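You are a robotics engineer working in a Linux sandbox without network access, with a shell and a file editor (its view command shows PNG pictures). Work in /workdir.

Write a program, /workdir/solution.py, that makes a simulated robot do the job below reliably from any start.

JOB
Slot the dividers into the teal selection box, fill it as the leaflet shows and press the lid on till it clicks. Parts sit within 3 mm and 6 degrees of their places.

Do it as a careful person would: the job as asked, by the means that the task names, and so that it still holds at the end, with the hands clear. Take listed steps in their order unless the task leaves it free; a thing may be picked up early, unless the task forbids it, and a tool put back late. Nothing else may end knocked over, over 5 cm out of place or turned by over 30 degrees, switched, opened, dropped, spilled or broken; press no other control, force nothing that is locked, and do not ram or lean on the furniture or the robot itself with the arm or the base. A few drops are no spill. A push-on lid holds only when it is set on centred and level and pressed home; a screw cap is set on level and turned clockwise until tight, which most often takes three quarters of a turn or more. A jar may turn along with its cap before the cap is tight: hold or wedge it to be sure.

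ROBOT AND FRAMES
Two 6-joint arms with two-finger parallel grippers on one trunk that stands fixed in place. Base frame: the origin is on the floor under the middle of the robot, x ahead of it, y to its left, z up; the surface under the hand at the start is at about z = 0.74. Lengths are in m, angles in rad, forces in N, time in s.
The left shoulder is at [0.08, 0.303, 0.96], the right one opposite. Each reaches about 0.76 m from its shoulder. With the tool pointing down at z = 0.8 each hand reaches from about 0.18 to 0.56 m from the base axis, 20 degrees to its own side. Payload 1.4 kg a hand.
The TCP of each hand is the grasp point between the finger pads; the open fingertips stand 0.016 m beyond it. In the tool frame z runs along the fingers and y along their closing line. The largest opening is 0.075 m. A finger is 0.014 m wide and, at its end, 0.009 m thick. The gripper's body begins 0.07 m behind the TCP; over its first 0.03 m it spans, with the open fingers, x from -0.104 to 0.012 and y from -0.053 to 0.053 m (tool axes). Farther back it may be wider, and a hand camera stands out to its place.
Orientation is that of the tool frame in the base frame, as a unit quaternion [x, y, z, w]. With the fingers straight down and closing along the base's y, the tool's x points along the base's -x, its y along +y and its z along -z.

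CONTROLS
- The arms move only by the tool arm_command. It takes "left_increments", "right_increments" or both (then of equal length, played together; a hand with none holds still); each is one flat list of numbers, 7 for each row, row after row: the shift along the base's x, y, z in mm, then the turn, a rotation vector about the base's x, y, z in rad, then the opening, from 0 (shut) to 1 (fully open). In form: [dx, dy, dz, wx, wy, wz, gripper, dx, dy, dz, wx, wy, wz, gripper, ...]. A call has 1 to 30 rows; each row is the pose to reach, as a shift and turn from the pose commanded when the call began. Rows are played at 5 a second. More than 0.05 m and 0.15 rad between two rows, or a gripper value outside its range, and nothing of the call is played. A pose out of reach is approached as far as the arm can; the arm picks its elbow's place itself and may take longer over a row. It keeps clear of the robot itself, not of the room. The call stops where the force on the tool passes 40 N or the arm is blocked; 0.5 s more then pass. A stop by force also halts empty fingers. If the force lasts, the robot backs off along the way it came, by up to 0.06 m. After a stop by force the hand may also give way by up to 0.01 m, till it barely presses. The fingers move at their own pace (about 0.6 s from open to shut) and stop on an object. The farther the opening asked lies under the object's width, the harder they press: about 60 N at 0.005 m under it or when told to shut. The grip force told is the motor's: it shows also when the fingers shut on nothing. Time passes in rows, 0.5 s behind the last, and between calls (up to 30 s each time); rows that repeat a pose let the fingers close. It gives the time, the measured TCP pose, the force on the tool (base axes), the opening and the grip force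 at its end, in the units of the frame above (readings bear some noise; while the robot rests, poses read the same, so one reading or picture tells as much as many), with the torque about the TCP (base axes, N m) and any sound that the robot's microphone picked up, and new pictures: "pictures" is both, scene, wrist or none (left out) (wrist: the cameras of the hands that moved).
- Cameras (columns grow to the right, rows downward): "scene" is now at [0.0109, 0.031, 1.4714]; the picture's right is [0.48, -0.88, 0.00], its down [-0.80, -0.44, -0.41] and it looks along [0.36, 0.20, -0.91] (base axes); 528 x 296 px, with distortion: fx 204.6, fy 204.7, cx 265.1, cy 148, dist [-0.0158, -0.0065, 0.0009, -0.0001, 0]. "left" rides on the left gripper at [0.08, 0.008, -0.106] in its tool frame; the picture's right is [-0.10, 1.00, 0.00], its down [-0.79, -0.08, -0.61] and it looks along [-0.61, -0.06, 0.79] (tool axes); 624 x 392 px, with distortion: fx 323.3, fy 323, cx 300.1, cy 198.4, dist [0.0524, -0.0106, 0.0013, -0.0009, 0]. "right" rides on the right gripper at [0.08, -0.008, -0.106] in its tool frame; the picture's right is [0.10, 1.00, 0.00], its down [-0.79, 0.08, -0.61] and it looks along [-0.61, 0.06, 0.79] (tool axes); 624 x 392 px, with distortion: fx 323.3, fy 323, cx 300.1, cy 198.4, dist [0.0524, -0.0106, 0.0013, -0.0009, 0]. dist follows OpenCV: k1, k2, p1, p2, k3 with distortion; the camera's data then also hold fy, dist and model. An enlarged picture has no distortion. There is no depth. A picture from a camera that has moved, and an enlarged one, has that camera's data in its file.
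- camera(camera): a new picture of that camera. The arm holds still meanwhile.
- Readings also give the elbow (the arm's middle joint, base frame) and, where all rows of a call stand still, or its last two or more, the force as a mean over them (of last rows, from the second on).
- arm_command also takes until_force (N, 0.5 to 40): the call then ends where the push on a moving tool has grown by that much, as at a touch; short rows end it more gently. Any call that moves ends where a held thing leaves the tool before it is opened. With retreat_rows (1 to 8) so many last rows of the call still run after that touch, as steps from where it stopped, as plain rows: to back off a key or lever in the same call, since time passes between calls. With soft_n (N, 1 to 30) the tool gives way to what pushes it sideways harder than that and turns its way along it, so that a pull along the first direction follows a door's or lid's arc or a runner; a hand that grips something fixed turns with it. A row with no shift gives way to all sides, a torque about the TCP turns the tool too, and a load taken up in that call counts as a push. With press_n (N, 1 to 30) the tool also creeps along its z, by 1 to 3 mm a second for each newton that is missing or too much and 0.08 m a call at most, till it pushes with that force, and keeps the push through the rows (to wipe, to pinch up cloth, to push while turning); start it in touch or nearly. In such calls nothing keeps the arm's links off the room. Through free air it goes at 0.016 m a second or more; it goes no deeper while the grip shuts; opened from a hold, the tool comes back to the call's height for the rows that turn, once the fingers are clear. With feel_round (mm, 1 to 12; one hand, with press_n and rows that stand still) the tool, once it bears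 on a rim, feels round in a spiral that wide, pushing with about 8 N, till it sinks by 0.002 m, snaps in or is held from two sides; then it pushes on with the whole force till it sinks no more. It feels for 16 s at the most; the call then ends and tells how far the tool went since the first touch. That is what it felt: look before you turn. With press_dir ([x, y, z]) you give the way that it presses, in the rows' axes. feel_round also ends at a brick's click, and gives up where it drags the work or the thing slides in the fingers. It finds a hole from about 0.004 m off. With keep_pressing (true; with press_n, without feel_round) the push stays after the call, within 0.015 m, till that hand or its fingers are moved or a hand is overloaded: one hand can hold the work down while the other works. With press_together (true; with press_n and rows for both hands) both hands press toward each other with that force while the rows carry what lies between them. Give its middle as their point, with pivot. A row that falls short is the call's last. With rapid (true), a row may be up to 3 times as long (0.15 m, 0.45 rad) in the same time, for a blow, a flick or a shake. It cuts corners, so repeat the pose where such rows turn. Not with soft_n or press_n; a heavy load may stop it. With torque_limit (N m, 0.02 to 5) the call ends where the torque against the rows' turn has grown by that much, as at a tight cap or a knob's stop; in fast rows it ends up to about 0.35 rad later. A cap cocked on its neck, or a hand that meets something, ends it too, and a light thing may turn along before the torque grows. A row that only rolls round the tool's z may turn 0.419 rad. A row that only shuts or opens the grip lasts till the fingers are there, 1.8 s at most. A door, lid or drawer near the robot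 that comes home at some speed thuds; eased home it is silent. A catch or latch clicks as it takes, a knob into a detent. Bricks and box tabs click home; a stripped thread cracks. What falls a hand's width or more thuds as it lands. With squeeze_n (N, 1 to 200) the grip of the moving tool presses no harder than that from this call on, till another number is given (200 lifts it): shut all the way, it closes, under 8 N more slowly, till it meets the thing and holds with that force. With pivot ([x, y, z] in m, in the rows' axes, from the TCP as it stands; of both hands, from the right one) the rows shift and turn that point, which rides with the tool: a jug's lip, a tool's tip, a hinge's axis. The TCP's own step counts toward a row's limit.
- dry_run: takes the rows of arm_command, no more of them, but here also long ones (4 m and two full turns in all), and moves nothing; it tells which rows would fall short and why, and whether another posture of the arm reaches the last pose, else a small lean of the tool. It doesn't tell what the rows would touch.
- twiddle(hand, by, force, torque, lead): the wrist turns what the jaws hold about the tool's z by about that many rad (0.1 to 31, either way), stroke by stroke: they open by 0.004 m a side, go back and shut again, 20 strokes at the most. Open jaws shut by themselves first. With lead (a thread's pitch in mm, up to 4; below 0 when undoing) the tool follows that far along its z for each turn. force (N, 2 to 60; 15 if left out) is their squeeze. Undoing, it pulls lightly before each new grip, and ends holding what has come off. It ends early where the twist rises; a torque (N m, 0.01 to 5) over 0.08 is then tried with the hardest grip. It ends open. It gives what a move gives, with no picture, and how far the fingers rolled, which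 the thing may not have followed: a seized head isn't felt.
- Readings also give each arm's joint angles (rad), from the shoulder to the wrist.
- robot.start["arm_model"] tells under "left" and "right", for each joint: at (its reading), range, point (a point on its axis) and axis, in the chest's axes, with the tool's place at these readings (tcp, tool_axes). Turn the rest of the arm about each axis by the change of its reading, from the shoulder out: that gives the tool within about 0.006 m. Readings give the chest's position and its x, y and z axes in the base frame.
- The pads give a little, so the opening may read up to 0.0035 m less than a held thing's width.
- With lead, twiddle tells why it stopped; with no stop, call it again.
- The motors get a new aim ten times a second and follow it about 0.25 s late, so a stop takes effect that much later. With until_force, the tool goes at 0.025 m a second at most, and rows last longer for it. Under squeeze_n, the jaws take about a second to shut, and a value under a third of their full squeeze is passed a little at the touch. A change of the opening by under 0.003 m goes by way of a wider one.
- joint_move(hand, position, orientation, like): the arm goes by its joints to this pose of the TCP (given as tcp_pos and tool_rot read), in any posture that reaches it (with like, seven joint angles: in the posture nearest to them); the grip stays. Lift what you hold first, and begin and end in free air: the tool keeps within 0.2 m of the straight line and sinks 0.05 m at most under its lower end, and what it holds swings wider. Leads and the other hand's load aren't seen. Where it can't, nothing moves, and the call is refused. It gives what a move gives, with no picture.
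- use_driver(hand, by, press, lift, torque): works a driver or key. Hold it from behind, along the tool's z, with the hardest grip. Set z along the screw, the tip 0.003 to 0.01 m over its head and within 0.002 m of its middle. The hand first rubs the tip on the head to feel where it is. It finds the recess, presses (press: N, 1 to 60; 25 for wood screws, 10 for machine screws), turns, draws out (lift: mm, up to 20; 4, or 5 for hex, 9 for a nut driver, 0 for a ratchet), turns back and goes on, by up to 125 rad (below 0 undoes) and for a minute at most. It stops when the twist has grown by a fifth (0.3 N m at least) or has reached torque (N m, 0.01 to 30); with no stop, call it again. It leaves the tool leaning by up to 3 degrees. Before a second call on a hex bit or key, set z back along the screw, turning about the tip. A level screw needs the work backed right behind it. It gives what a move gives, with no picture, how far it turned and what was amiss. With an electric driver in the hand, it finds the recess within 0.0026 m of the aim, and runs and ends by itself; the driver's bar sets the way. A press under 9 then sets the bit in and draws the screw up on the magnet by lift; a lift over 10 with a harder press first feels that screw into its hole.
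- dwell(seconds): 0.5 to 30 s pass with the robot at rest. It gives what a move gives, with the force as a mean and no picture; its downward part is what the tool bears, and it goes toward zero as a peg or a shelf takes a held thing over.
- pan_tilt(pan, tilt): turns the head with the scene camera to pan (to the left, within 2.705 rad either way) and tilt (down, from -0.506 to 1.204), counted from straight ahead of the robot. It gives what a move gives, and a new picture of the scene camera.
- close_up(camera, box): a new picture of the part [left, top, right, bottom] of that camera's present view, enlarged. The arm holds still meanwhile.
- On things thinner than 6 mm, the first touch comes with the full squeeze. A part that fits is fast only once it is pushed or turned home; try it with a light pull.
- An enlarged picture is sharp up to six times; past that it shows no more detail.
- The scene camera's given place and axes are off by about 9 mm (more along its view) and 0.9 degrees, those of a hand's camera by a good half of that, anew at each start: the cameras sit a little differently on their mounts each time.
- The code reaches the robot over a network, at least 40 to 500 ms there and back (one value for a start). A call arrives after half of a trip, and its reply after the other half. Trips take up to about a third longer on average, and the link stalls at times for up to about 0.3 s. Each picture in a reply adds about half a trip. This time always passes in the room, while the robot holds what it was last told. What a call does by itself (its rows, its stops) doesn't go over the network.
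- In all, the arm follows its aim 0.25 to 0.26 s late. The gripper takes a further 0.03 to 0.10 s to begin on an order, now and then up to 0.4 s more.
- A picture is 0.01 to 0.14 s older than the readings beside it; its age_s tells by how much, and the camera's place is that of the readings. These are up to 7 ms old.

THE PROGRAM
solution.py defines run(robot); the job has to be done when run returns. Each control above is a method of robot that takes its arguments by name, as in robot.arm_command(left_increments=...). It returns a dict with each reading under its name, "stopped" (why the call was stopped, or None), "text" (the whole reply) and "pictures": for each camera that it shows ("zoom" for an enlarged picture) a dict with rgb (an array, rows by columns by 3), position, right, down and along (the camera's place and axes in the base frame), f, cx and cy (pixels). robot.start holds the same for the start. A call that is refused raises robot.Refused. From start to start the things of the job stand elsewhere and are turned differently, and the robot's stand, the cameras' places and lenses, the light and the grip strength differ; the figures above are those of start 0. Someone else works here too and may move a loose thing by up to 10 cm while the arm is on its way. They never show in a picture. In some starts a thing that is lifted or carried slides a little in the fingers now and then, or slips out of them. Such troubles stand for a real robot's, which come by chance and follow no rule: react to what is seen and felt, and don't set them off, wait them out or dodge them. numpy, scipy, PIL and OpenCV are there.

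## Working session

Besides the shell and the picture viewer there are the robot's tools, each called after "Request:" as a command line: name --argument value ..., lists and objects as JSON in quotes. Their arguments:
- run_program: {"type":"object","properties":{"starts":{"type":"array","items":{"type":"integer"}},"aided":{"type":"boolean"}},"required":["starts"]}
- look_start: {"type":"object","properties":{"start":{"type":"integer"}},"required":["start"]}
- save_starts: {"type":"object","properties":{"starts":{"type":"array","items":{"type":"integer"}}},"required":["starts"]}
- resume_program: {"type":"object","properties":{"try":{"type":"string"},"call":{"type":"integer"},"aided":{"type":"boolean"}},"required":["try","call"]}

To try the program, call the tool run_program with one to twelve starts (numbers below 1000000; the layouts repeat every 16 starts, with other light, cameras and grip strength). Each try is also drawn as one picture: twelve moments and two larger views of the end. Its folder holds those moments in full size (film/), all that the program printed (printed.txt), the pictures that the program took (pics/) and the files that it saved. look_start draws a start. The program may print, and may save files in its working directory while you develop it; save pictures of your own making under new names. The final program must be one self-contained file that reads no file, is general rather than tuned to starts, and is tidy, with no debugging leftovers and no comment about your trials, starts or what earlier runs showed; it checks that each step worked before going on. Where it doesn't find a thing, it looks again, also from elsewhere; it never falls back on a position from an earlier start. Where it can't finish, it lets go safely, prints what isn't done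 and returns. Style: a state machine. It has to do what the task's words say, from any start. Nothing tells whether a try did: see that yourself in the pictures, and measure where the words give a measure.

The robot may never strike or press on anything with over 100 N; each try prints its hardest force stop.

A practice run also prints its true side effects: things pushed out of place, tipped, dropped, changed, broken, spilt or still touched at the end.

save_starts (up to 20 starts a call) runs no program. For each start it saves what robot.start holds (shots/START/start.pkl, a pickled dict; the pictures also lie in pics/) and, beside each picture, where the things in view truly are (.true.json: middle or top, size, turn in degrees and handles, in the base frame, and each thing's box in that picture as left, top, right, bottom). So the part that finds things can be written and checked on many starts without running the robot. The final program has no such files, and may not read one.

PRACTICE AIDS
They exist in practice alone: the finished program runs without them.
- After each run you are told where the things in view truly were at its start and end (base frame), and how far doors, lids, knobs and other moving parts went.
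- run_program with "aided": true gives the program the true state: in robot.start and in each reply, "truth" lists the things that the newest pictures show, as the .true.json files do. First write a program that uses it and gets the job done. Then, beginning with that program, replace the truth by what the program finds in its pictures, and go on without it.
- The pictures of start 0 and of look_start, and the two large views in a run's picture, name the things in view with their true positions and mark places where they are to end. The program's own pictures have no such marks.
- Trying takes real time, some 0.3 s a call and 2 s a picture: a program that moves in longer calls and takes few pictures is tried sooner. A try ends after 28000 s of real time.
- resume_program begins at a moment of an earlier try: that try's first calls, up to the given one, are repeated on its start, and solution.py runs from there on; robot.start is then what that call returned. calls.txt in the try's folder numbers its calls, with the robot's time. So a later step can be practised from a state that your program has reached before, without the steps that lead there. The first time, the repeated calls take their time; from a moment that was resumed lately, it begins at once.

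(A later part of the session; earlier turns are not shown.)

```bash
cd /workdir && cat s/c2_find.py s/y_dbg.py
```

```text
def circle(radius, z, angles, centre=(0, 0), **looks):
    out = np.c_[np.cos(angles), np.sin(angles), 0 * angles]
    return Edge(out * radius + [*centre, z], np.cross(Z, out), out, **looks)


def brownie_edges(eye, kind, width=BROWNIE, boxed=False):
    """The top's far edges, the layers of the near sides and the dots; `width` is that along y."""
    edges = []
    for normal in SIDES:
        along = np.cross(Z, normal)
        s = np.linspace(-16, 16, 13)[:, None] * MM * along
        beyond = eye @ normal - BROWNIE / 2
        if beyond > 0.11 * eye[2]:
            layers = kind.layers[:1] if boxed else kind.layers
            edges += [Edge(normal * BROWNIE / 2 - Z * depth + s, along, -Z) for depth in layers]
        elif beyond < 0.025 * eye[2]:
            axis = normal * (BROWNIE / 2 - 1.1 * MM) - Z * 1.1 * MM
            outward = unit(np.cross(axis - eye, along))
            outward *= np.sign(outward @ normal)
            edges.append(Edge(axis + outward * 1.1 * MM + s, along, outward, least=1.5))
    angles = np.linspace(0, 2 * np.pi, 8 if len(kind.dots) > 1 else 20, endpoint=False)
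    edges += [circle(kind.dot_radius, 0.2 * MM, angles, dot, tone=-LIGHT) for dot in kind.dots]
    for edge in edges:
        edge.points = edge.points * [1, width / BROWNIE, 1]
    return edges


def divider_edges(eye, _kind, racked=False):
    """In the rack, the top's edges. Over the box, the outline, whether seen from above or side on."""
    s = np.linspace(-72, 72, 37)[:, None] * MM
    whole = s[np.abs(np.abs(s[:, 0]) - SLOT) > 5 * MM]
    half, near = DIVIDER / 2, Y * np.sign(eye[1])
    side_on = abs(eye[1]) > 0.2 * eye[2] and not racked
    inner = np.abs(whole[:, 0]) < (40 * MM if racked else 1)
    edges = []
    for part, tone in ((whole[inner], LIGHT if racked or side_on else -TEAL), (whole[~inner], None)):
        edges += [Edge(part * X - near * half[1], X, -near, tone, 4),
                  Edge(part * X + near * half[1] - Z * (0 if racked else DIVIDER[2]), X, near, tone, 4)]
    for end in (X, -X):
        facing = eye @ end > half[0]
        if side_on:
            corner = end * half[0] + near * half[1] * (-1 if facing else 1)
            edges.append(Edge(corner - Z * np.linspace(5, 17, 7)[:, None] * MM, Z, end, least=4, span=0))
        else:
            corner = end * (half[0] - MM) - Z * (DIVIDER[2] - MM if facing else MM)
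            edges.append(Edge(np.tile(corner, (4, 1)), Y, end, least=3, span=0))
    return edges


def knob_edges(eye, _kind):
    """The outline of the teal knob on the clear lid; all round it there is more red."""
    heading = np.arctan2(eye[1], eye[0])
    return [circle(13.55 * MM, -0.4 * MM, heading + np.pi + np.linspace(-1.6, 1.6, 19), tone=-X),
            circle(13.85 * MM, -21 * MM, heading + np.linspace(-1.1, 1.1, 13), tone=-X)]


# The squeeze, the opening that the fingers may not pass, and the least and most opening of a sound hold.
Grip = namedtuple("Grip", "squeeze stop least most")


class Kind:
    """A kind of part, with how it is seen and gripped. A part's frame lies in the middle of its top."""

    def __init__(self, name, edges, size, turns, depth, wide, parted, grip, **looks):
        self.name, self.edges, self.size = name, edges, np.array(size)
        self.turns = [level(0, 2 * np.pi * i / turns) for i in range(turns)]
        self.depth, self.wide, self.parted = (length * MM for length in (depth, wide, parted))
        self.grip = grip
        self.__dict__.update(looks)
        self.corners = np.array([[x, y, z] for x in (-0.5, 0.5) for y in (-0.5, 0.5) for z in (0, -1)]) * self.size

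    def model(self, **options):
        return lambda eye: self.edges(eye, self, **options)

    def hand_on(self, pitch, depth=None):
        """The tool's pose, in the part's frame, for a grip that leans by `pitch`."""
        T = hand_down(0, 0, pitch)
        T[:3, 3] = Z * (6 * MM * abs(np.sin(pitch)) - (depth or self.depth)) - T[:3, :3] @ [-2 * MM, 0, FINGER_TIP]
        return T

    def nearest(self, pose, other):
        """The one among a part's like poses that is turned most nearly as another pose."""
        return max((pose @ T for T in self.turns), key=lambda T: T[:3, 0] @ other[:3, 0])


def divider(name):
    return Kind(name, divider_edges, DIVIDER, 2, depth=9, wide=22, parted=18, grip=Grip(40, 0, 1 * MM, 5 * MM))


def brownie(name, grip, layers, dot_radius, dots=((0, 0),)):
    return Kind(name, brownie_edges, (BROWNIE, BROWNIE, BROWNIE_HEIGHT), 4, depth=9, wide=55, parted=46, grip=grip,
                layers=np.array(layers) * MM, dot_radius=dot_radius * MM, dots=np.array(dots) * MM)


FUDGY, CAKEY = Grip(1.3, 32.5 * MM, 24 * MM, 38.4 * MM), Grip(1.5, 0, 24 * MM, 39.8 * MM)
NOTCH_UP, NOTCH_DOWN = divider("notch-up divider"), divider("notch-down divider")
RASPBERRY = brownie("raspberry brownie", FUDGY, (4.5, 28.9), 5.95)
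TOFFEE = brownie("toffee brownie", FUDGY, (6.4, 21), 8.95)
PISTACHIO = brownie("pistachio blondie", CAKEY, (0.9, 28.9), 2.8, [(x, y) for x in (-9, 9) for y in (-9, 9)])
LID = Kind("lid", knob_edges, (2 * LID_HALF, 2 * LID_HALF, 33 * MM), 4, depth=16, wide=45, parted=45,
           grip=Grip(40, 0, 20 * MM, 31 * MM))
DIVIDERS, BROWNIES = (NOTCH_UP, NOTCH_DOWN), (RASPBERRY, TOFFEE, PISTACHIO)


class Part:
    def __init__(self, kind, pose):
        self.kind, self.pose = kind, pose

    def distance(self, pose):
        return np.linalg.norm(self.pose[:2, 3] - pose[:2, 3])


def in_cells(kind, *cells):
    return [Part(kind, level([i * CELL, j * CELL, BROWNIE_HEIGHT - BOX_DEPTH])) for i, j in cells]


# The leaflet's steps, as places in the box's frame.
DIVIDER_TOP = -13 * MM
LEAFLET = [*(Part(NOTCH_UP, level([x, 0, DIVIDER_TOP], np.pi / 2)) for x in (SLOT, -SLOT)),
           *(Part(NOTCH_DOWN, level([0, y, DIVIDER_TOP])) for y in (SLOT, -SLOT)),
           *in_cells(RASPBERRY, (0, 0)),
           *in_cells(TOFFEE, (0, -1), (1, 0), (-1, 0), (0, 1)),
           *in_cells(PISTACHIO, (1, -1), (-1, -1), (1, 1), (-1, 1)),
           Part(LID, level(Z * 24.5 * MM))]


# ---------------------------------------------------------------- finding things

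class Plan:
    """The tints of some views, laid flat onto a level plane."""

    STEP = 1.5 * MM

    def __init__(self, views, height, low, high):
        self.views = views
        x, y = (np.arange(a, b, self.STEP) for a, b in zip(low, high))
        self.points = np.stack(np.broadcast_arrays(x[:, None], y, height), -1)
        tints, nearest = np.zeros(self.points.shape, np.float32), np.zeros(self.points.shape[:2])
        for view in views:
            uv = view.pixels(self.points).astype(np.float32)
            inward = self.inward(view, uv)
            better = inward > nearest
            tints[better] = cv2.remap(view.tints, uv[..., 0], uv[..., 1], cv2.INTER_LINEAR)[better]
            nearest[better] = inward[better]
        self.red, self.yellow, self.light = np.moveaxis(tints, 2, 0)
        self.seen = nearest > 0

    @staticmethod
    def inward(view, uv):
        return np.min(np.minimum(uv, view.size - uv), -1) * view.shows(uv)

    def best_view(self, point):
        return max(self.views, key=lambda view: self.inward(view, view.pixels(point)))

    def covers(self, part):
        corners = apply(part.pose, part.kind.corners * [1, 1, 0])
        cells = np.round((corners - self.points[0, 0])[:, :2] / self.STEP).astype(int)
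        return np.all((cells >= 0) & (cells < self.seen.shape)) and self.seen[tuple(cells.T)].all()

    def mean(self, values, outer, inner=0.0):
        """The mean of the seen values in a ring round each point."""
        radius = np.hypot(*np.meshgrid(*[steps_to(outer, self.STEP)] * 2))
        ring = ((radius <= outer) & (radius >= inner)).astype(np.float32)
        total, weight = (cv2.filter2D(np.float32(v * self.seen), -1, ring) for v in (values, 1))
        return total / np.maximum(weight, 0.6 * ring.sum())

    def peaks(self, score, least, apart, most):
        tops = np.argwhere((score > least) & (score >= maximum_filter(score, 5)))
        found = []
        for top in sorted(map(tuple, tops), key=lambda top: -score[top]):
            if all(np.linalg.norm(self.points[top] - other) > apart for other in found):
                found.append(self.points[top])
        return found[:most]


def ramp(values, start, full):
    return np.clip((values - start) / (full - start), 0, 1)


ROUGH = spread([3 * MM] * 2, 2 * MM, [0.01] * 2, 0.06)


def confirm(view, model, pose, least, *ranges):
    """Search for a model round a pose in the world and fit it. Returns its pose, or None."""
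    guess = search(view, inverse(view.pose) @ pose, model, *ranges)
    fit = best_fit(view, model, guess, ROUGH, reaches=(4, 2.5, 2))
    dbg("confirm", pose[:3, 3] * 1000, (view.pose @ fit.T)[:3, 3] * 1000, "share %.2f n %d" % (fit.share, fit.count), lvl=3)  #DBG
    if fit.share < least or fit.count < 15:
        return None
    found = view.pose @ fit.T
    return level(found[:3, 3], yaw_of(found))


def is_iced(view, pose):
    """Whether the border of a brownie's top is of one hue."""
    tints = view.tints_at(apply(pose, square(15 * MM, steps_to(14 * MM, 2 * MM))))
    if len(tints) < 30:
        return False
    low, middle, high = np.percentile(tints[:, :2], [10, 50, 90], axis=0)
    return np.all(high - low < 0.17 + 0.2 * np.abs(middle))


def find_brownies(plan, known):
    pink = ramp(plan.red, 0.1, 0.25) * ramp(plan.yellow - 0.15 * plan.red, 0.08, -0.02)
    orange = ramp(plan.red, 0.04, 0.13) * ramp(plan.yellow, -0.03, 0.04)
    dark_dot = ramp(plan.mean(plan.light, 17 * MM, 11 * MM) - plan.mean(plan.light, 7 * MM), -0.05, 0.15)
    green = plan.yellow - 1.5 * plan.red
    specks = ramp(plan.mean(green, 2.2 * MM) - plan.mean(green, 7 * MM, 4.5 * MM), 0.06, 0.25)
    pale = ramp(np.abs(plan.red), 0.2, 0.1)
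    fours = []
    for yaw in np.arange(0, np.pi / 2, 0.13):
        shifts = [np.round(apply(level(0, yaw), [*dot, 0])[:2] / plan.STEP).astype(int) for dot in PISTACHIO.dots]
        fours.append(np.mean(np.sort([np.roll(specks, shift, (0, 1)) for shift in shifts], 0)[:3], 0))
    scores = {RASPBERRY: plan.mean(pink, 21 * MM),
              TOFFEE: plan.mean(orange, 20 * MM, 11 * MM) * dark_dot * (1 - 0.5 * plan.mean(orange, 7 * MM)),
              PISTACHIO: cv2.blur(np.max(fours, 0), (2, 2)) * plan.mean(pale, 18 * MM)}
    plan.scores = scores  #DBG
    leads = [(part.kind, part.pose[:3, 3]) for part in known if part.kind in BROWNIES and plan.covers(part)]
    leads += [(kind, point) for kind, score in scores.items() for point in plan.peaks(score, 0.4, 20 * MM, 12)]
    near, found = steps_to(9 * MM, 1.5 * MM), []
    for kind, point in leads:
        if any(part.distance(level(point)) < 30 * MM for part in found):
            continue
        view, start = plan.best_view(point), level([*point[:2], TRAYED_TOP])
        pose = confirm(view, kind.model(), start, 0.7, (0, near), (1, near), (5, np.arange(0, np.pi / 2, 0.13)))
        if pose is None:
            continue
        as_known = any(part.kind is kind and part.distance(pose) < 8 * MM for part in known)
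        if as_known or is_iced(view, pose) or confirm(view, kind.model(), pose, 0.85) is not None:
            found.append(Part(kind, pose))
    return found


def is_wood(red, yellow):
    return (red > 0.13) & (yellow > 0.17)


def racked_kind(view, pose):
    """The kind of a divider, by the two dark gaps in its top; None if it isn't cream amid wood."""
    rack = [[x, y, RACK_TOP - RACKED_TOP] for x in steps_to(36 * MM, 6 * MM) for y in steps_to(18 * MM, 6 * MM)]
    beside = view.tints_at(apply(pose, rack))
    top = apply(pose, steps_to(40 * MM, 0.5 * MM)[:, None] * X)
    tints = view.tints_at(top)
    if len(tints) < len(top) or abs(np.median(tints[:, 0])) > 0.12 or np.mean(is_wood(*beside.T[:2])) < 0.25:
        return None
    dips = np.median(tints[:, 2]) - gaussian_filter1d(tints[:, 2], 1.5)
    gap = int(round(2 * SLOT / (0.5 * MM)))
    dbg("notch", pose[:3, 3] * 1000, "%.2f" % np.minimum(dips[:-gap], dips[gap:]).max(), lvl=3)  #DBG
    return NOTCH_UP if np.minimum(dips[:-gap], dips[gap:]).max() > 0.12 else NOTCH_DOWN


def rack_slots(plan):
    """Poses from which to search for dividers, all across each patch of wood of the rack's size."""
    wood = np.uint8(is_wood(plan.red, plan.yellow))
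    wood = cv2.morphologyEx(wood, cv2.MORPH_OPEN, np.ones((2, 2)))
    wood = cv2.morphologyEx(wood, cv2.MORPH_CLOSE, cv2.getStructuringElement(cv2.MORPH_ELLIPSE, (15, 15)))
    for outline in cv2.findContours(wood, cv2.RETR_EXTERNAL, cv2.CHAIN_APPROX_NONE)[0]:
        (column, row), sides, angle = cv2.minAreaRect(outline)
        if 55 * MM < min(sides) * plan.STEP and max(sides) * plan.STEP < 165 * MM:
            middle = plan.points[int(row), int(column)]
            eye = plan.best_view(middle).pose[:3, 3]
            middle = eye + (middle - eye) * (eye[2] - RACK_TOP) / (eye[2] - middle[2])
            for yaw in (-np.radians(angle), np.pi / 2 - np.radians(angle)):
                for across in steps_to(66 * MM, 22 * MM):
                    yield level([*middle[:2], RACKED_TOP], yaw) @ frame(Y * across)


def find_dividers(plan, known):
    """The dividers that stand in the wooden rack."""
    found = []
    for start in [*(part.pose for part in known if part.kind in DIVIDERS), *rack_slots(plan)]:
        if found and abs(found[0].pose[:3, 0] @ start[:3, 0]) < 0.7:
            continue
        view = plan.best_view(start[:3, 3])
        pose = confirm(view, NOTCH_UP.model(racked=True), start, 0.6, (0, steps_to(12 * MM, 2 * MM)),
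                       (1, steps_to(12 * MM, MM)), (5, steps_to(0.12, 0.02)))
        if pose is not None and all(abs((inverse(other.pose) @ pose)[1, 3]) > 20 * MM for other in found):
            kind = racked_kind(view, pose)
            if kind is not None:
                found.append(Part(kind, pose))
    return found


def square_lid(view, pose):
    """Turn the lid's pose till the faint lines of its rim run true along its sides; None if they nowhere clearly do."""
    along, across = steps_to(72 * MM, 2 * MM)[:, None, None], LID_HALF + np.arange(-7, 5.1, 0.5)[:, None] * MM
    bands = np.array([normal * across + np.cross(Z, normal) * along - Z * 25 * MM for normal in SIDES])
    light = cv2.GaussianBlur(view.rgb.mean(2), (0, 0), 0.7)
    poses, scores = [pose @ level(0, yaw) for yaw in steps_to(np.pi / 4, 0.009)], []
    for T in poses:
        uv = view.pixels(apply(T, bands))
        strips = map_coordinates(light, [uv[..., 1], uv[..., 0]], order=1)
        slopes = (strips[..., 2:] - strips[..., :-2]) * view.shows(uv).all(2, keepdims=True)
        scores.append(np.mean(slopes / (np.abs(slopes) + 1.5), 1).var(1).sum())
    dbg("square lid", "%.1f deg, %.1f" % (np.degrees(steps_to(np.pi / 4, 0.009)[np.argmax(scores)]), max(scores) / (np.median(scores) + 1e-9)))  #DBG
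    return poses[np.argmax(scores)] if max(scores) > 3.5 * np.median(scores) else None


def askew_knob(view, point):
    """The pose of a knob that lies tilted or raised on the line of sight to a point, or None."""
    ray, near, tilts = view.pose[:3, 3] - point, steps_to(9 * MM, 1.5 * MM), steps_to(0.3, 0.15)
    fits = []
    for height in np.arange(0, 52, 4) * MM:
        start = inverse(view.pose) @ level(point + ray * height / ray[2])
        guess = search(view, start, LID.model(), (0, near), (1, near), (3, tilts), (4, tilts))
        fits.append(best_fit(view, LID.model(), guess, spread([10 * MM] * 3, [0.12] * 2, 0.001), reaches=(4, 3, 2, 2)))
    fit = max(fits, key=lambda fit: fit.count - fit.surprise)
    dbg("askew knob", to_twist(view.pose @ fit.T) * 1000, "share %.2f n %d" % (fit.share, fit.count))  #DBG
    return view.pose @ fit.T if fit.share > 0.8 and fit.count > 20 else None


def find_lid(plan, known):
    teal = ramp(plan.red, -0.12, -0.25)
    score = plan.mean(teal, 14 * MM) - 2 * plan.mean(teal, 50 * MM, 35 * MM)
    near = steps_to(10 * MM, 1.5 * MM)
    for point in plan.peaks(score, 0.35, 30 * MM, 4):
        view = plan.best_view(point)
        close = np.linalg.norm(view.pose[:3, 3] - point) < 0.45
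        knob = confirm(view, LID.model(), level(point), 0.9 if close else 0.5, (0, near), (1, near))
        if knob is None and close:
            knob = askew_knob(view, point)
        if knob is None:
            continue
        before = [part.pose for part in known if part.kind is LID and part.distance(knob) < 40 * MM]
        for pose in [square_lid(view, knob), *(knob @ level(0, yaw_of(T)) for T in before)]:
            if pose is not None:
                return [Part(LID, pose)]
    return []


def spot_box(plan):
    """The rough pose of the large teal patch, or None."""
    teal = ramp(plan.red, -0.1, -0.22)
    for point in plan.peaks(plan.mean(teal, 90 * MM), 0.4, 0.1, 1):
        patch = np.uint8((teal > 0.5) & (np.linalg.norm(plan.points - point, axis=2) < 0.135))
        outline = max(cv2.findContours(patch, cv2.RETR_EXTERNAL, cv2.CHAIN_APPROX_NONE)[0], key=len)
        return level(point, wrap(-np.radians(cv2.minAreaRect(outline)[2]), np.pi / 2))
    return None


import pickle, os, time
np.set_printoptions(precision=1, suppress=True, linewidth=200)
DBG = dict(level=0, n=0, draw=True, call=0, log=[])
def dbg(*a, lvl=1):
    s = ' '.join(str(x) for x in a)
    with open('dbg.txt', 'a') as f: f.write('%d %s\n' % (DBG['call'], s))
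    if lvl <= DBG['level']: print(DBG['call'], s)
def dbg_reply(arm, r):
    extra = [l for l in r['text'].split('\n') if not l.startswith(('left_', 'right_', 'chest', 'head', 'clock', 'left joints', 'right joints', 'truth'))]
    if extra or r['stopped']: dbg('  !', r['stopped'], extra)
def dbg_fit(view, fit, model):
    if not DBG['draw']: return
    im = np.clip(view.rgb[..., ::-1], 0, 255).astype(np.uint8).copy()
    im[view.hidden > 0] = im[view.hidden > 0] * 0.8 + np.array([0, 0, 20])
    im = cv2.resize(im, None, fx=2, fy=2, interpolation=cv2.INTER_CUBIC)
    for e in model(inverse(fit.T)[:3, 3]):
        if not len(e.points): continue
        for p in view.project(apply(fit.T, e.points)):
            cv2.circle(im, tuple(np.round(p * 2 + 0.5).astype(int).tolist()), 1, (0, 0, 255), -1)
        P, h, a, n = trace(view, fit.T, e, 2)
        m = np.abs(np.sum((view.project(apply(fit.T, P)) - h) * a, 1)) < 1
        for p in h[m]:
            cv2.circle(im, tuple(np.round(p * 2 + 0.5).astype(int).tolist()), 1, (0, 255, 0), -1)
    DBG['n'] += 1
    cv2.putText(im, 'share %.2f n %d' % (fit.share, fit.count), (5, 760), 0, 0.8, (0, 255, 255), 2)
    cv2.imwrite('fit%03d_%03d.jpg' % (DBG['call'], DBG['n']), im, [cv2.IMWRITE_JPEG_QUALITY, 80])
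def dbg_keep(tag, **k):
    DBG['log'].append((DBG['call'], tag, pickle.loads(pickle.dumps(k))))
class Counted:
    def __init__(s, r): s._r = r; s.truth = {}
    def __getattr__(s, n):
        f = getattr(s._r, n)
        if not callable(f) or isinstance(f, type): return f
        def g(**k):
            DBG['call'] += 1
            r = f(**k)
            if 'left_finger_force' in r or 'right_finger_force' in r: s.last = r
            return r
        return g
def dbg_save():
    pickle.dump(DBG['log'], open('keep.pkl', 'wb'))
def dbg_state(job):
    d = dict(job.__dict__); d.pop('robot'); d['move'] = None; d['holding'] = False; d['scene'] = (job.scene.picture, job.scene.pose)
    d['arms'] = [{k: v for k, v in a.__dict__.items() if k not in ('robot', 'chain', 'last_fit')} | {'chain': a.chain.__dict__} for a in job.arms]
    d['busy'] = job.busy and job.busy.side
    d['loose'] = [(p.kind.name, p.pose) for p in job.loose]; d['placed'] = [(LEAFLET.index(p), m.arm.side, m.place, m.pitch) for p, m in job.placed.items()]; d['audited'] = set(); d['fresh_start'] = None
    pickle.dump(d, open('state%03d.pkl' % DBG['call'], 'wb'))
def dbg_resume(robot, path):
    d = pickle.load(open(path, 'rb')); job = Job.__new__(Job); job.__dict__.update(d); job.robot = robot; job.arms = []
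    for a in d['arms']:
        arm = Arm.__new__(Arm); arm.__dict__.update(a); arm.robot = robot; arm.chain = Chain.__new__(Chain); arm.chain.__dict__.update(a['chain']); arm.aim = None
        job.arms.append(arm)
    r = robot.dwell(seconds=0.5)
    for arm in job.arms: arm.read(r)
    job.busy = next((a for a in job.arms if a.side == d['busy']), None)
    job.scene = View(d['scene'][0]); job.scene.pose = d['scene'][1]
    kinds = {p.kind.name: p.kind for p in LEAFLET}
    job.loose = [Part(kinds[n], T) for n, T in d['loose']]; job.placed = {}; job.fresh_start = job.survey
    for e in d['placed']:
        i, side, place, pitch = e if isinstance(e, tuple) else (e, 'left', job.box, 0)
        m = Move(job.arms[side == 'right'], LEAFLET[i], place, place, pitch); m.goal = LEAFLET[i]; job.placed[LEAFLET[i]] = m
    return job

def dbg_run(job, state):
    import traceback
    try:
        job.run(state)
    except Exception as e:
        dbg(traceback.format_exc()); print('CRASH', repr(e), traceback.extract_tb(e.__traceback__)[-1][1:3])
    dbg_save()
```

```bash
cd /workdir && cat w/grips.py | head -40; ls runs | tail -30; grep -h "clasp\|== " runs/049_start241/dbg.txt | head -80
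```

```text
import sys,glob,re
for d in sorted(glob.glob('runs/%s_start*'%sys.argv[1])):
    try: L=open(d+'/dbg.txt').read().split('\n')
    except: continue
    out=[];cur=None
    for l in L:
        m=re.match(r'(\d+) == (\d+) (\w+) \w+ ?(left|right)?',l)
        if m: cur=[m[3][0]+(m[4] or '?')[0],m[1],[]] if m[3][0] in 'rtp' else None; 
        if m and cur: out.append(cur)
        if cur is None: continue
        m=re.search(r'grasp off.*width ([\d.]+) ([-\d.]+)',l)
        if m: cur[2].append('%s/%s'%(m[1],m[2]))
        m=re.search(r'held still.* w ([\d.]+) f ([-\d.]+)',l)
        if m and (len(cur[2])<2 or abs(float(cur[2][-1].split('/')[0])-float(m[1]))>0.3): cur[2].append('%s/%s'%(m[1],m[2]))
    print(d[5:], ' | '.join('%s %s'%(c[0],'>'.join(c[2])) for c in out if c[2]))
046_start224
046_start225
046_start226
046_start227
046_start228
046_start229
046_start230
046_start231
046_start232
046_start233
046_start234
046_start235
047_start226
049_start236
049_start237
049_start238
049_start239
049_start240
049_start241
049_start242
049_start243
049_start244
049_start245
049_start246
049_start247
050_start233
050_start236
050_start237
050_start239
050_start240
40 == 0 notch-up divider right [ 306.  -270.9  770.2] yaw 91>90 pitch 0.0
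48 clasp 1.9/45.5
49 clasp 2.2/36.3
68 == 1 notch-up divider right [ 272.9 -270.   770.4] yaw 91>90 pitch 0.0
75 clasp 1.6/51.6
76 clasp 1.6/36.5
95 == 2 notch-down divider right [ 368.4 -272.3  770.1] yaw -89>0 pitch 0.1
105 clasp 1.7/58.2
106 clasp 1.8/37.5
159 == 3 notch-down divider right [ 336.6 -273.3  771.2] yaw -89>0 pitch 0.0
166 clasp 1.5/51.1
167 clasp 1.8/37.1
189 == 4 raspberry brownie left [357.7 193.7 773. ] yaw -103>-90 pitch 0.1
199 clasp 40.3/0.3
200 clasp 37.4/1.6
201 clasp 37.4/0.8
240 == 5 toffee brownie left [462.3 300.4 773.6] yaw -48>-90 pitch 0.3
247 clasp 39.7/1.4
248 clasp 36.9/0.9
249 clasp 36.9/1.3
266 == 5 toffee brownie left [462.1 299.9 773.9] yaw -48>-90 pitch 0.3
274 clasp 39.3/2.1
275 clasp 35.0/2.7
276 clasp 35.0/2.8
289 == 6 toffee brownie left [521.4 222.8 771.5] yaw -13>0 pitch 0.3
298 clasp 40.1/0.1
299 clasp 37.3/1.0
300 clasp 37.3/1.1
319 == 6 toffee brownie left [541.2 290.2 774.1] yaw -17>0 pitch 0.3
330 clasp 39.6/3.4
331 clasp 35.8/2.2
332 clasp 35.8/2.6
406 == 7 toffee brownie left [394.8 330.5 773.5] yaw -20>0 pitch 0.0
414 clasp 39.8/0.4
415 clasp 37.2/1.3
416 clasp 37.2/1.0
466 == 8 toffee brownie right [ 346.2 -235.5  773.5] yaw 91>90 pitch 0.2
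```

```bash
cd /workdir && cat s/x16.py; cat s/x14.py; cat w/ed.py; cat w/ev.sh; cat w/seg.sh
```

```text
LEAFLET[:] = [LEAFLET[4], LEAFLET[5], LEAFLET[9]]
def grasp(self):
    move, arm, kind = self.move, self.move.arm, self.move.kind
    for _ in range(3):
        arm.line(move.hand_at(move.pick), 0.004)
        if abs((move.held - move.pick)[2, 3]) < 2 * MM: break
    arm.trim(move.hand_at(move.pick), 0.9 * MM)
    f = {(339, -15): 4, (389, -115): 7, (390, 85): 10, (289, 85): 15, (389, -15): 25}
    f = min(f.items(), key=lambda e: np.abs(np.array(e[0]) - self.box[:2, 3] * 1000).sum())[1]
    out = []
    for _ in range(4):
        with suppress(Halted): arm.grip(0, 3, squeeze_n=f)
        out.append('%.1f/%.1f' % (arm.width * 1000, arm.pinch))
    arm.look()
    print(kind.name, f, out)
    self.release(kind.wide); arm.look()
    self.placed[move.goal] = move; self.audited.add(move.goal); self.loose.remove(move.part); self.tries.clear()
    return self.choose
Job.grasp = grasp
Job.hide_contents = lambda *a, **k: None
plan_draw = lambda *a: None

del LEAFLET[:4]; del LEAFLET[5:]
SETS = [(1, 33, 55), (1.3, 32.5, 55), (200, 36.5, 42), (200, 37.5, 42), (199, 36.5, 46)]
def grasp(self):
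    move, arm, kind = self.move, self.move.arm, self.move.kind
    for _ in range(3):
        arm.line(move.hand_at(move.pick), 0.004)
        if abs((move.held - move.pick)[2, 3]) < 2 * MM: break
    arm.trim(move.hand_at(move.pick), 0.9 * MM)
    arm.grip(kind.wide, 2)
    side = arm.side
    t = [self.robot.last['clock']]
    def call(rows, **k):
        r = self.robot.arm_command(**{side + '_increments': [float(v) for row in rows for v in (0, 0, row[0], 0, 0, 0, row[1] / 75)]}, pictures='none', **k)
        s = '%.1fs %.1f/%.1f%s' % (r['clock'] - t[0], r[side + '_grip_width'] * 1000, r[side + '_finger_force'], ' STOP' if r['stopped'] else '')
        t[0] = r['clock']
        return s, r[side + '_grip_width'] * 1000, r[side + '_finger_force']
    def poll(n):
        o = []
        for _ in range(n):
            r = self.robot.dwell(seconds=0.5)
            o.append('%.2f:%.1f/%.1f' % (r['clock'] - t[0], r[side + '_grip_width'] * 1000, r[side + '_finger_force']))
        return ' '.join(o)
    if kind is RASPBERRY and self.robot.start['left_tcp_pos'][1] > -1:
        for sq, c, pre in ((1.5, 0, 55), (1.5, 0, 55), (200, 36.5, 42), (200, 36.5, 42)):
            call([(0, 55)]); call([(0, pre)])
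            dbg('T', sq, c, call([(0.3, c)], squeeze_n=sq)[0], poll(4))
            call([(0, 55)])
    sq, c, pre = SETS[(len(self.placed) + int(self.robot.start['left_tcp_pos'][0] * 1e4)) % 5]
    for rep in range(30):
        if pre < 55: call([(0, pre)], squeeze_n=200)
        out = [call([(0, c)], squeeze_n=sq), call([(0, c)] * 3), call([(0.5, c), (1, c), (1, c), (0.5, c), (0, c), (0, c)]), call([(0.5, c), (1, c), (1, c), (0.5, c), (0, c), (0, c)])]
        call([(0, 55)])
        dbg('X', kind.name[:1], sq, c, ' | '.join(o[0] for o in out))
    arm.aim = None; arm.read(self.robot.last)
    self.release(kind.wide)
    self.placed[move.goal] = move; self.audited.add(move.goal); self.loose.remove(move.part); self.tries.clear()
    self.placed[move.goal].done = move.part
    return self.choose
Job.grasp = grasp
_stock = Job.take_stock
def take_stock(self, *a):
    _stock(self, *a)
    self.loose = [p for p in self.loose if all(p.distance(m.done.pose) > 0.02 for m in self.placed.values())]
Job.take_stock = take_stock
def sub(f, pairs):
    f='/workdir/s/'+f; s=open(f).read()
    for a,b in pairs:
        assert s.count(a)==1,(f,a,s.count(a))
        s=s.replace(a,b)
    open(f,'w').write(s)
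def between(f, a, b, new):
    f='/workdir/s/'+f; s=open(f).read()
    assert s.count(a)==1,(f,a,s.count(a))
    i=s.index(a); j=s.index(b,i+len(a)) if b else len(s)
    open(f,'w').write(s[:i]+new+s[j:])
#!/bin/bash
for d in runs/$1_*; do echo ${d#runs/} $(grep -E "BACK OFF|RECOVER|PUT BACK|NOT THERE|REVISIT|nudge \[|no plan|HALTED|NO REACH|scout: gone|box first|Traceback" $d/dbg.txt | awk '{printf "%s@%s ", $2,$1}') "| lidbox" $(awk '/== 13/{p=1} p' $d/dbg.txt | grep " box [lr]" | sed 's/.*share \([0-9.]*\) n \([0-9]*\).*/\1/' ); done
#!/bin/bash
# seg.sh run from to
awk -v a=$2 -v b=$3 '$1>=a && $1<=b' runs/$1/dbg.txt | grep -v "confirm\|notch \[\| follow \| trim \|^[0-9]* -- " | tr -s ' ' | cut -c1-${4:-120}
```

```bash
cd /workdir && grep -h "dipped" runs/04[0-9]_*/dbg.txt runs/03[5-9]*/dbg.txt | python3 -c "
import sys,re,numpy as np
R=[]
for l in sys.stdin:
    n=[float(x) for x in re.findall(r'-?\d+\.\d*',l)]
    if len(n)>=10: R.append(n[:6]+[n[-1]])
R=np.array(R); print(len(R))
xy=np.hypot(R[:,0],R[:,1])
print(np.percentile(xy,[50,90,95,99]), np.percentile(R[:,6],[1,5,50,95,99]))
np.set_printoptions(precision=2,suppress=True)
print(R[(xy>3)|(abs(R[:,6]-.07)>.2)|(R[:,2]>3)])
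"; w/seg.sh 049_start240 90 190 150 | head -70
```

```text
261
[1.1045361  2.47588368 3.08058436 5.08670753] [-0.344 -0.19   0.06   0.32   0.424]
[[  1.8   -0.8    3.5   -7.3   -5.8    1.8    0.08]
 [  0.3    0.9    4.4    2.3   -3.3   -1.     0.01]
 [  1.3    0.8    3.9    6.3   -8.3    1.8    0.08]
 [ -2.9    1.4    8.9   11.7   12.2    2.3    0.15]
 [  0.2    0.8    9.2    3.5    5.6   -0.2   -0.38]
 [ -2.2   -0.1    5.6    0.6    5.9   -1.7    0.46]
 [  3.2    3.5    8.1    8.8  -12.5   -3.2   -0.25]
 [ -0.6    1.1    7.6    9.3    3.8    1.2    0.47]
 [ -0.2   -4.1    2.1  -10.1    1.8    0.8   -0.19]
 [  2.5   -1.8    7.8   -7.4   -7.8   -3.6   -0.15]
 [  3.6   -3.1    4.2   -9.7  -13.7    2.     0.2 ]
 [  2.1   -1.1    8.7   -7.7   -7.9    1.5   -0.27]
 [  3.1   -1.5    1.9   -5.    -5.6    0.5    0.02]
 [  0.1    1.1    3.4    4.7   -6.7    2.4    0.01]
 [ -1.2    2.9    3.9    0.8   -3.5    3.2    0.01]
 [  0.     2.     4.     8.3    0.     2.7    0.17]
 [  1.2    0.3    3.7   -1.9   -4.2    1.9    0.08]
 [  2.     1.1    3.6    9.1   -4.6   -4.7    0.04]
 [  0.5   -1.3    9.2   -6.1   -3.5    4.3   -0.27]
 [  1.3   -0.4    9.    -4.3   -4.2    1.2   -0.32]
 [  2.1    1.     8.9    4.7   -6.5   -0.7   -0.22]
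 [  1.2   -0.8    7.5   -4.2    0.3   -0.1    0.4 ]
 [  0.2   -0.1   -0.6   -4.6    1.2   -2.6   -0.15]
 [  2.     0.2    8.2    3.7  -12.6   -0.5   -0.27]
 [ -0.2    0.3   10.1    2.3   -1.1   -2.8    0.36]
 [  5.     6.7    1.5   18.4   -7.7    3.2   -0.47]
 [  2.4    0.8   -2.2    3.9   -5.7    3.8   -0.19]
 [  0.7   -2.     2.8   -5.6   -1.9    2.    -0.16]
 [ -0.2   -1.5    3.1  -10.7    3.4   -1.5   -0.13]
 [  0.4    0.5   -0.7   -3.2   -0.8    0.5   -0.16]
 [  0.7   -1.1    0.7   -5.4    0.7    0.7   -0.15]
 [ -3.6   -3.2    6.1   -6.1   12.5   -1.5    0.25]
 [  2.7    1.1    9.     5.6  -10.9   -0.4   -0.13]
 [  2.4    1.8    7.1    0.   -11.1   -0.8   -0.27]
 [ -1.6   -1.4   10.7   -9.1    5.2   -3.6    0.32]
 [  1.1   -0.6    3.4   -3.4   -8.     0.7    0.07]
 [  1.6   -0.9    7.5   -5.1  -11.3   -1.4   -0.3 ]
 [  0.    -1.6   10.   -12.2   -3.1   -2.     0.37]
 [  2.    -1.1    7.9  -12.9   -6.2    5.6   -0.17]
 [  1.1    3.     0.4   -5.9   -1.4    6.1    0.15]
 [ -1.8    2.6    0.6    1.1   -0.2    5.7    0.01]
 [  4.8    2.9    8.9    7.1  -22.5   -3.5   -0.1 ]
 [  0.2    0.9    5.2    2.5   -7.6    5.3   -0.1 ]
 [  1.6    0.1   10.6   -7.5   -2.7   -0.     0.33]
 [  0.3    0.6    9.3   -1.2   -7.2   -0.7    0.35]
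 [  0.4    1.1    7.7   -5.2    1.8   -5.6    0.32]
 [  2.5   -0.5   10.6   -9.8  -11.    -5.5    0.33]
 [ -2.3    1.3    8.1    1.2   -0.3   -2.4    0.34]
 [ -1.2    1.5    7.7    1.7    2.    -2.1    0.33]
 [  4.6   -3.     7.6  -13.6  -21.9    1.6   -0.03]
 [  1.6   -1.7    5.7   -4.9   -9.7   -1.8    0.17]
 [ -0.1    0.8    3.8   -0.7   -3.7    1.7   -0.04]
 [ -0.2   -1.7   11.5   -5.8    8.    -9.6    0.36]
 [ -0.1    0.8   12.     7.5   -4.2    2.8    0.46]
 [  1.2   -1.2   11.     2.1    1.2   -2.8    0.31]
 [ -0.3    1.1    9.6    3.6   -2.1    2.1   -0.16]
 [  2.3    0.     7.8   -3.2   -2.5    3.5   -0.31]
 [  2.1    2.3    9.5    9.1   -5.8    1.9   -0.26]
 [  2.1   -0.7    8.1   -7.    -9.1   -1.7   -0.41]
 [ -2.8    1.1   10.    -5.1    4.8   -1.7    0.31]]
90 found [('notch-d', [313, -164, 770]), ('notch-d', [280, -160, 770]), ('notch-u', [215, -156, 769])]
92 aim [ 1.2 -1.5 0.1 -1. -2. -1.6] share 1.00 s 0.5
92 miss [-3.8 2. -1.9 8.4 12.3 -2.2]
97 last look [-0. -1.1 -0. 0. 0.1 -4.3] share 0.91
98 clasp 15.1/37.7
99 clasp 15.1/37.0
100 clasp 15.1/37.2
101 clasp 15.1/37.4
102 clasp 15.1/37.9
103 clasp 15.1/37.4
104 clasp 15.1/37.7
104 grasp off [ 0.5 -0. 1.8 -0. 4.4 -0. ] width 15.1 37.7
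104 BACK OFF
106 == 1 notch-up divider right [ 215.7 -155.5 769.5] yaw 86>90 pitch 0.0
109 found [('notch-d', [315, -163, 770]), ('notch-d', [282, -159, 770]), ('notch-u', [217, -155, 770])]
111 aim [ 0.6 0.2 -0. -0. -0.9 -2.8] share 0.97 s 0.2
111 miss [-3.4 2.4 0.3 7.3 9.5 -1.3]
113 last look [ 0.1 0.7 0.1 0. -0.2 -0.3] share 0.96
114 clasp 2.0/56.9
115 clasp 2.0/37.3
115 grasp off [ 0.5 0. -0.6 -0. -5.1 0. ] width 2.0 37.3
118 held [-0. 0.2 0. -8.1 0.1 -6.8] share 0.77 n 20 w 2.0
118 box right [-1.7 0.7 -0.1 -0.2 1.7 3. ] share 0.97 n 142 s 1.2
119 head box [-0.3 -0. 0.2 -0.1 0.1 2. ] share 0.99
119 side on [-1.7 -0.1 0.7 -3.8 4.2 0.2] share 0.98 n 51
122 held [ 0. 0. 0. -1.2 0. 1.1] share 1.00 n 25 w 2.0
122 box right [-0.6 -0.6 0.1 -3.5 -1.4 2.9] share 0.86 n 119 s 1.3
122 align [ 1.8 -0.4 1.1 -0.3 -7.9 -0.2]
126 held [-0. 0. 0. -0.7 0. -0.2] share 1.00 n 25 w 2.0
126 box right [ 0.7 0.1 0.5 1. -2.8 -0.6] share 0.82 n 115 s 1.8
126 align [-0.3 1.3 1.8 8.9 -1.6 -0.5]
129 held [ 0. 0. 0. -0. -0. 0.5] share 1.00 n 25 w 2.0
129 box right [ 0.7 0. 0.5 0.2 -2.7 -0.6] share 0.84 n 118 s 1.6
129 align [ 0. 0.2 1.9 2.7 -1.4 0.5]
130 dipped [-0.3 0.6 0.4 3.1 4.3 2.2] [ 0.5 -0.4 3.1] torque 0.07
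131 box right [-0.3 -0.2 -0.9 -1.1 0. 1. ] share 0.85 n 108 s 1.3
131 thread [-0.1 0.2 26.3 2.3 3.1 1.3]
133 box right [-1.1 0.1 0.1 -0.5 -0.2 2.1] share 0.90 n 89 s 1.2
133 lowered [-0.1 0.1 -0.6 3.3 1.2 0.2] [ 0.8 -0.7 6. ]
138 box right [ 1.3 -0.3 -0.9 -0.8 -0.3 -3.2] share 0.91 n 125 s 1.7
138 placed notch-u [-26. 0.] world [-0.3 0.9] 0.2 deg share 0.97
138 == 2 notch-down divider right [ 282.2 -159.5 770.2] yaw 86>180 pitch 0.0
140 found [('notch-d', [316, -163, 770]), ('notch-d', [283, -158, 770])]
142 aim [ 0.7 0.4 0.1 0. -1.2 1.4] share 0.94 s 0.3
142 miss [-1. 1.2 -2.5 7.5 7. -1.8]
145 last look [ 0.5 0.6 0.4 0. -1.5 4. ] share 0.96
146 clasp 1.9/56.3
147 clasp 1.9/37.5
147 grasp off [ 0.8 -0. -1.1 0. -7.2 0. ] width 1.9 37.5
150 held [ 0. 0.1 0. 1.3 0. -3.7] share 0.54 n 14 w 1.9
150 box right [-0.6 -0. -0. -0.7 0.6 3.9] share 0.96 n 140 s 0.8
151 head box [-0.3 -0.2 -0.1 -1. 0.1 2.3] share 0.97
151 side on [-0.9 -0. -0. -5.6 -3.3 -0. ] share 1.00 n 56
154 held [ 0. 0.1 0. -9.1 0.1 -3.1] share 0.88 n 23 w 1.9
154 box right [ 0.8 -0.6 1.3 -3. -2.5 0.5] share 0.86 n 117 s 1.6
154 align [ 1.5 -1.4 -1.7 -8.6 -4.8 -1. ]
161 held [-0. 0.1 0. -5.1 0. 0.4] share 0.88 n 23 w 1.9
161 box right [ 1.1 -1.9 -1.4 -4.3 -0.2 -2.6] share 0.84 n 113 s 3.7
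161 align [ 1.6 -1. -3.2 -18.2 -7.8 4.1]
164 held [ 0. 0. 0. -3.1 0. 0.5] share 0.88 n 23 w 1.9
164 box right [-0.6 0.5 0. -0.3 0.4 2.2] share 0.89 n 125 s 1.0
164 align [-1.2 0.9 2.3 -7.4 10.5 -0.3]
169 held [ 0. 0. 0. -1. 0. 0.4] share 0.88 n 23 w 1.9
169 box right [ 0.4 -0.3 0.3 -1.1 -0.7 0.1] share 0.88 n 119 s 1.0
169 align [ 0.1 0. 1.8 -14.9 0.6 -0.2]
170 dipped [ 5. 6.7 1.5 18.4 -7.7 3.2] [-1.7 -8.8 6.3] torque -0.47
171 box right [-1.6 0.1 -1.8 -2.8 2.6 4.6] share 0.86 n 115 s 3.1
171 thread [ 3.3 7.1 28.2 15.8 -5.1 -0.8]
175 box right [ 0.7 -0.7 1.2 -1.2 -1. -1.3] share 0.87 n 113 s 2.6
175 thread [ 4.9 -1.3 27.7 -24.2 -26. -0.7]
```

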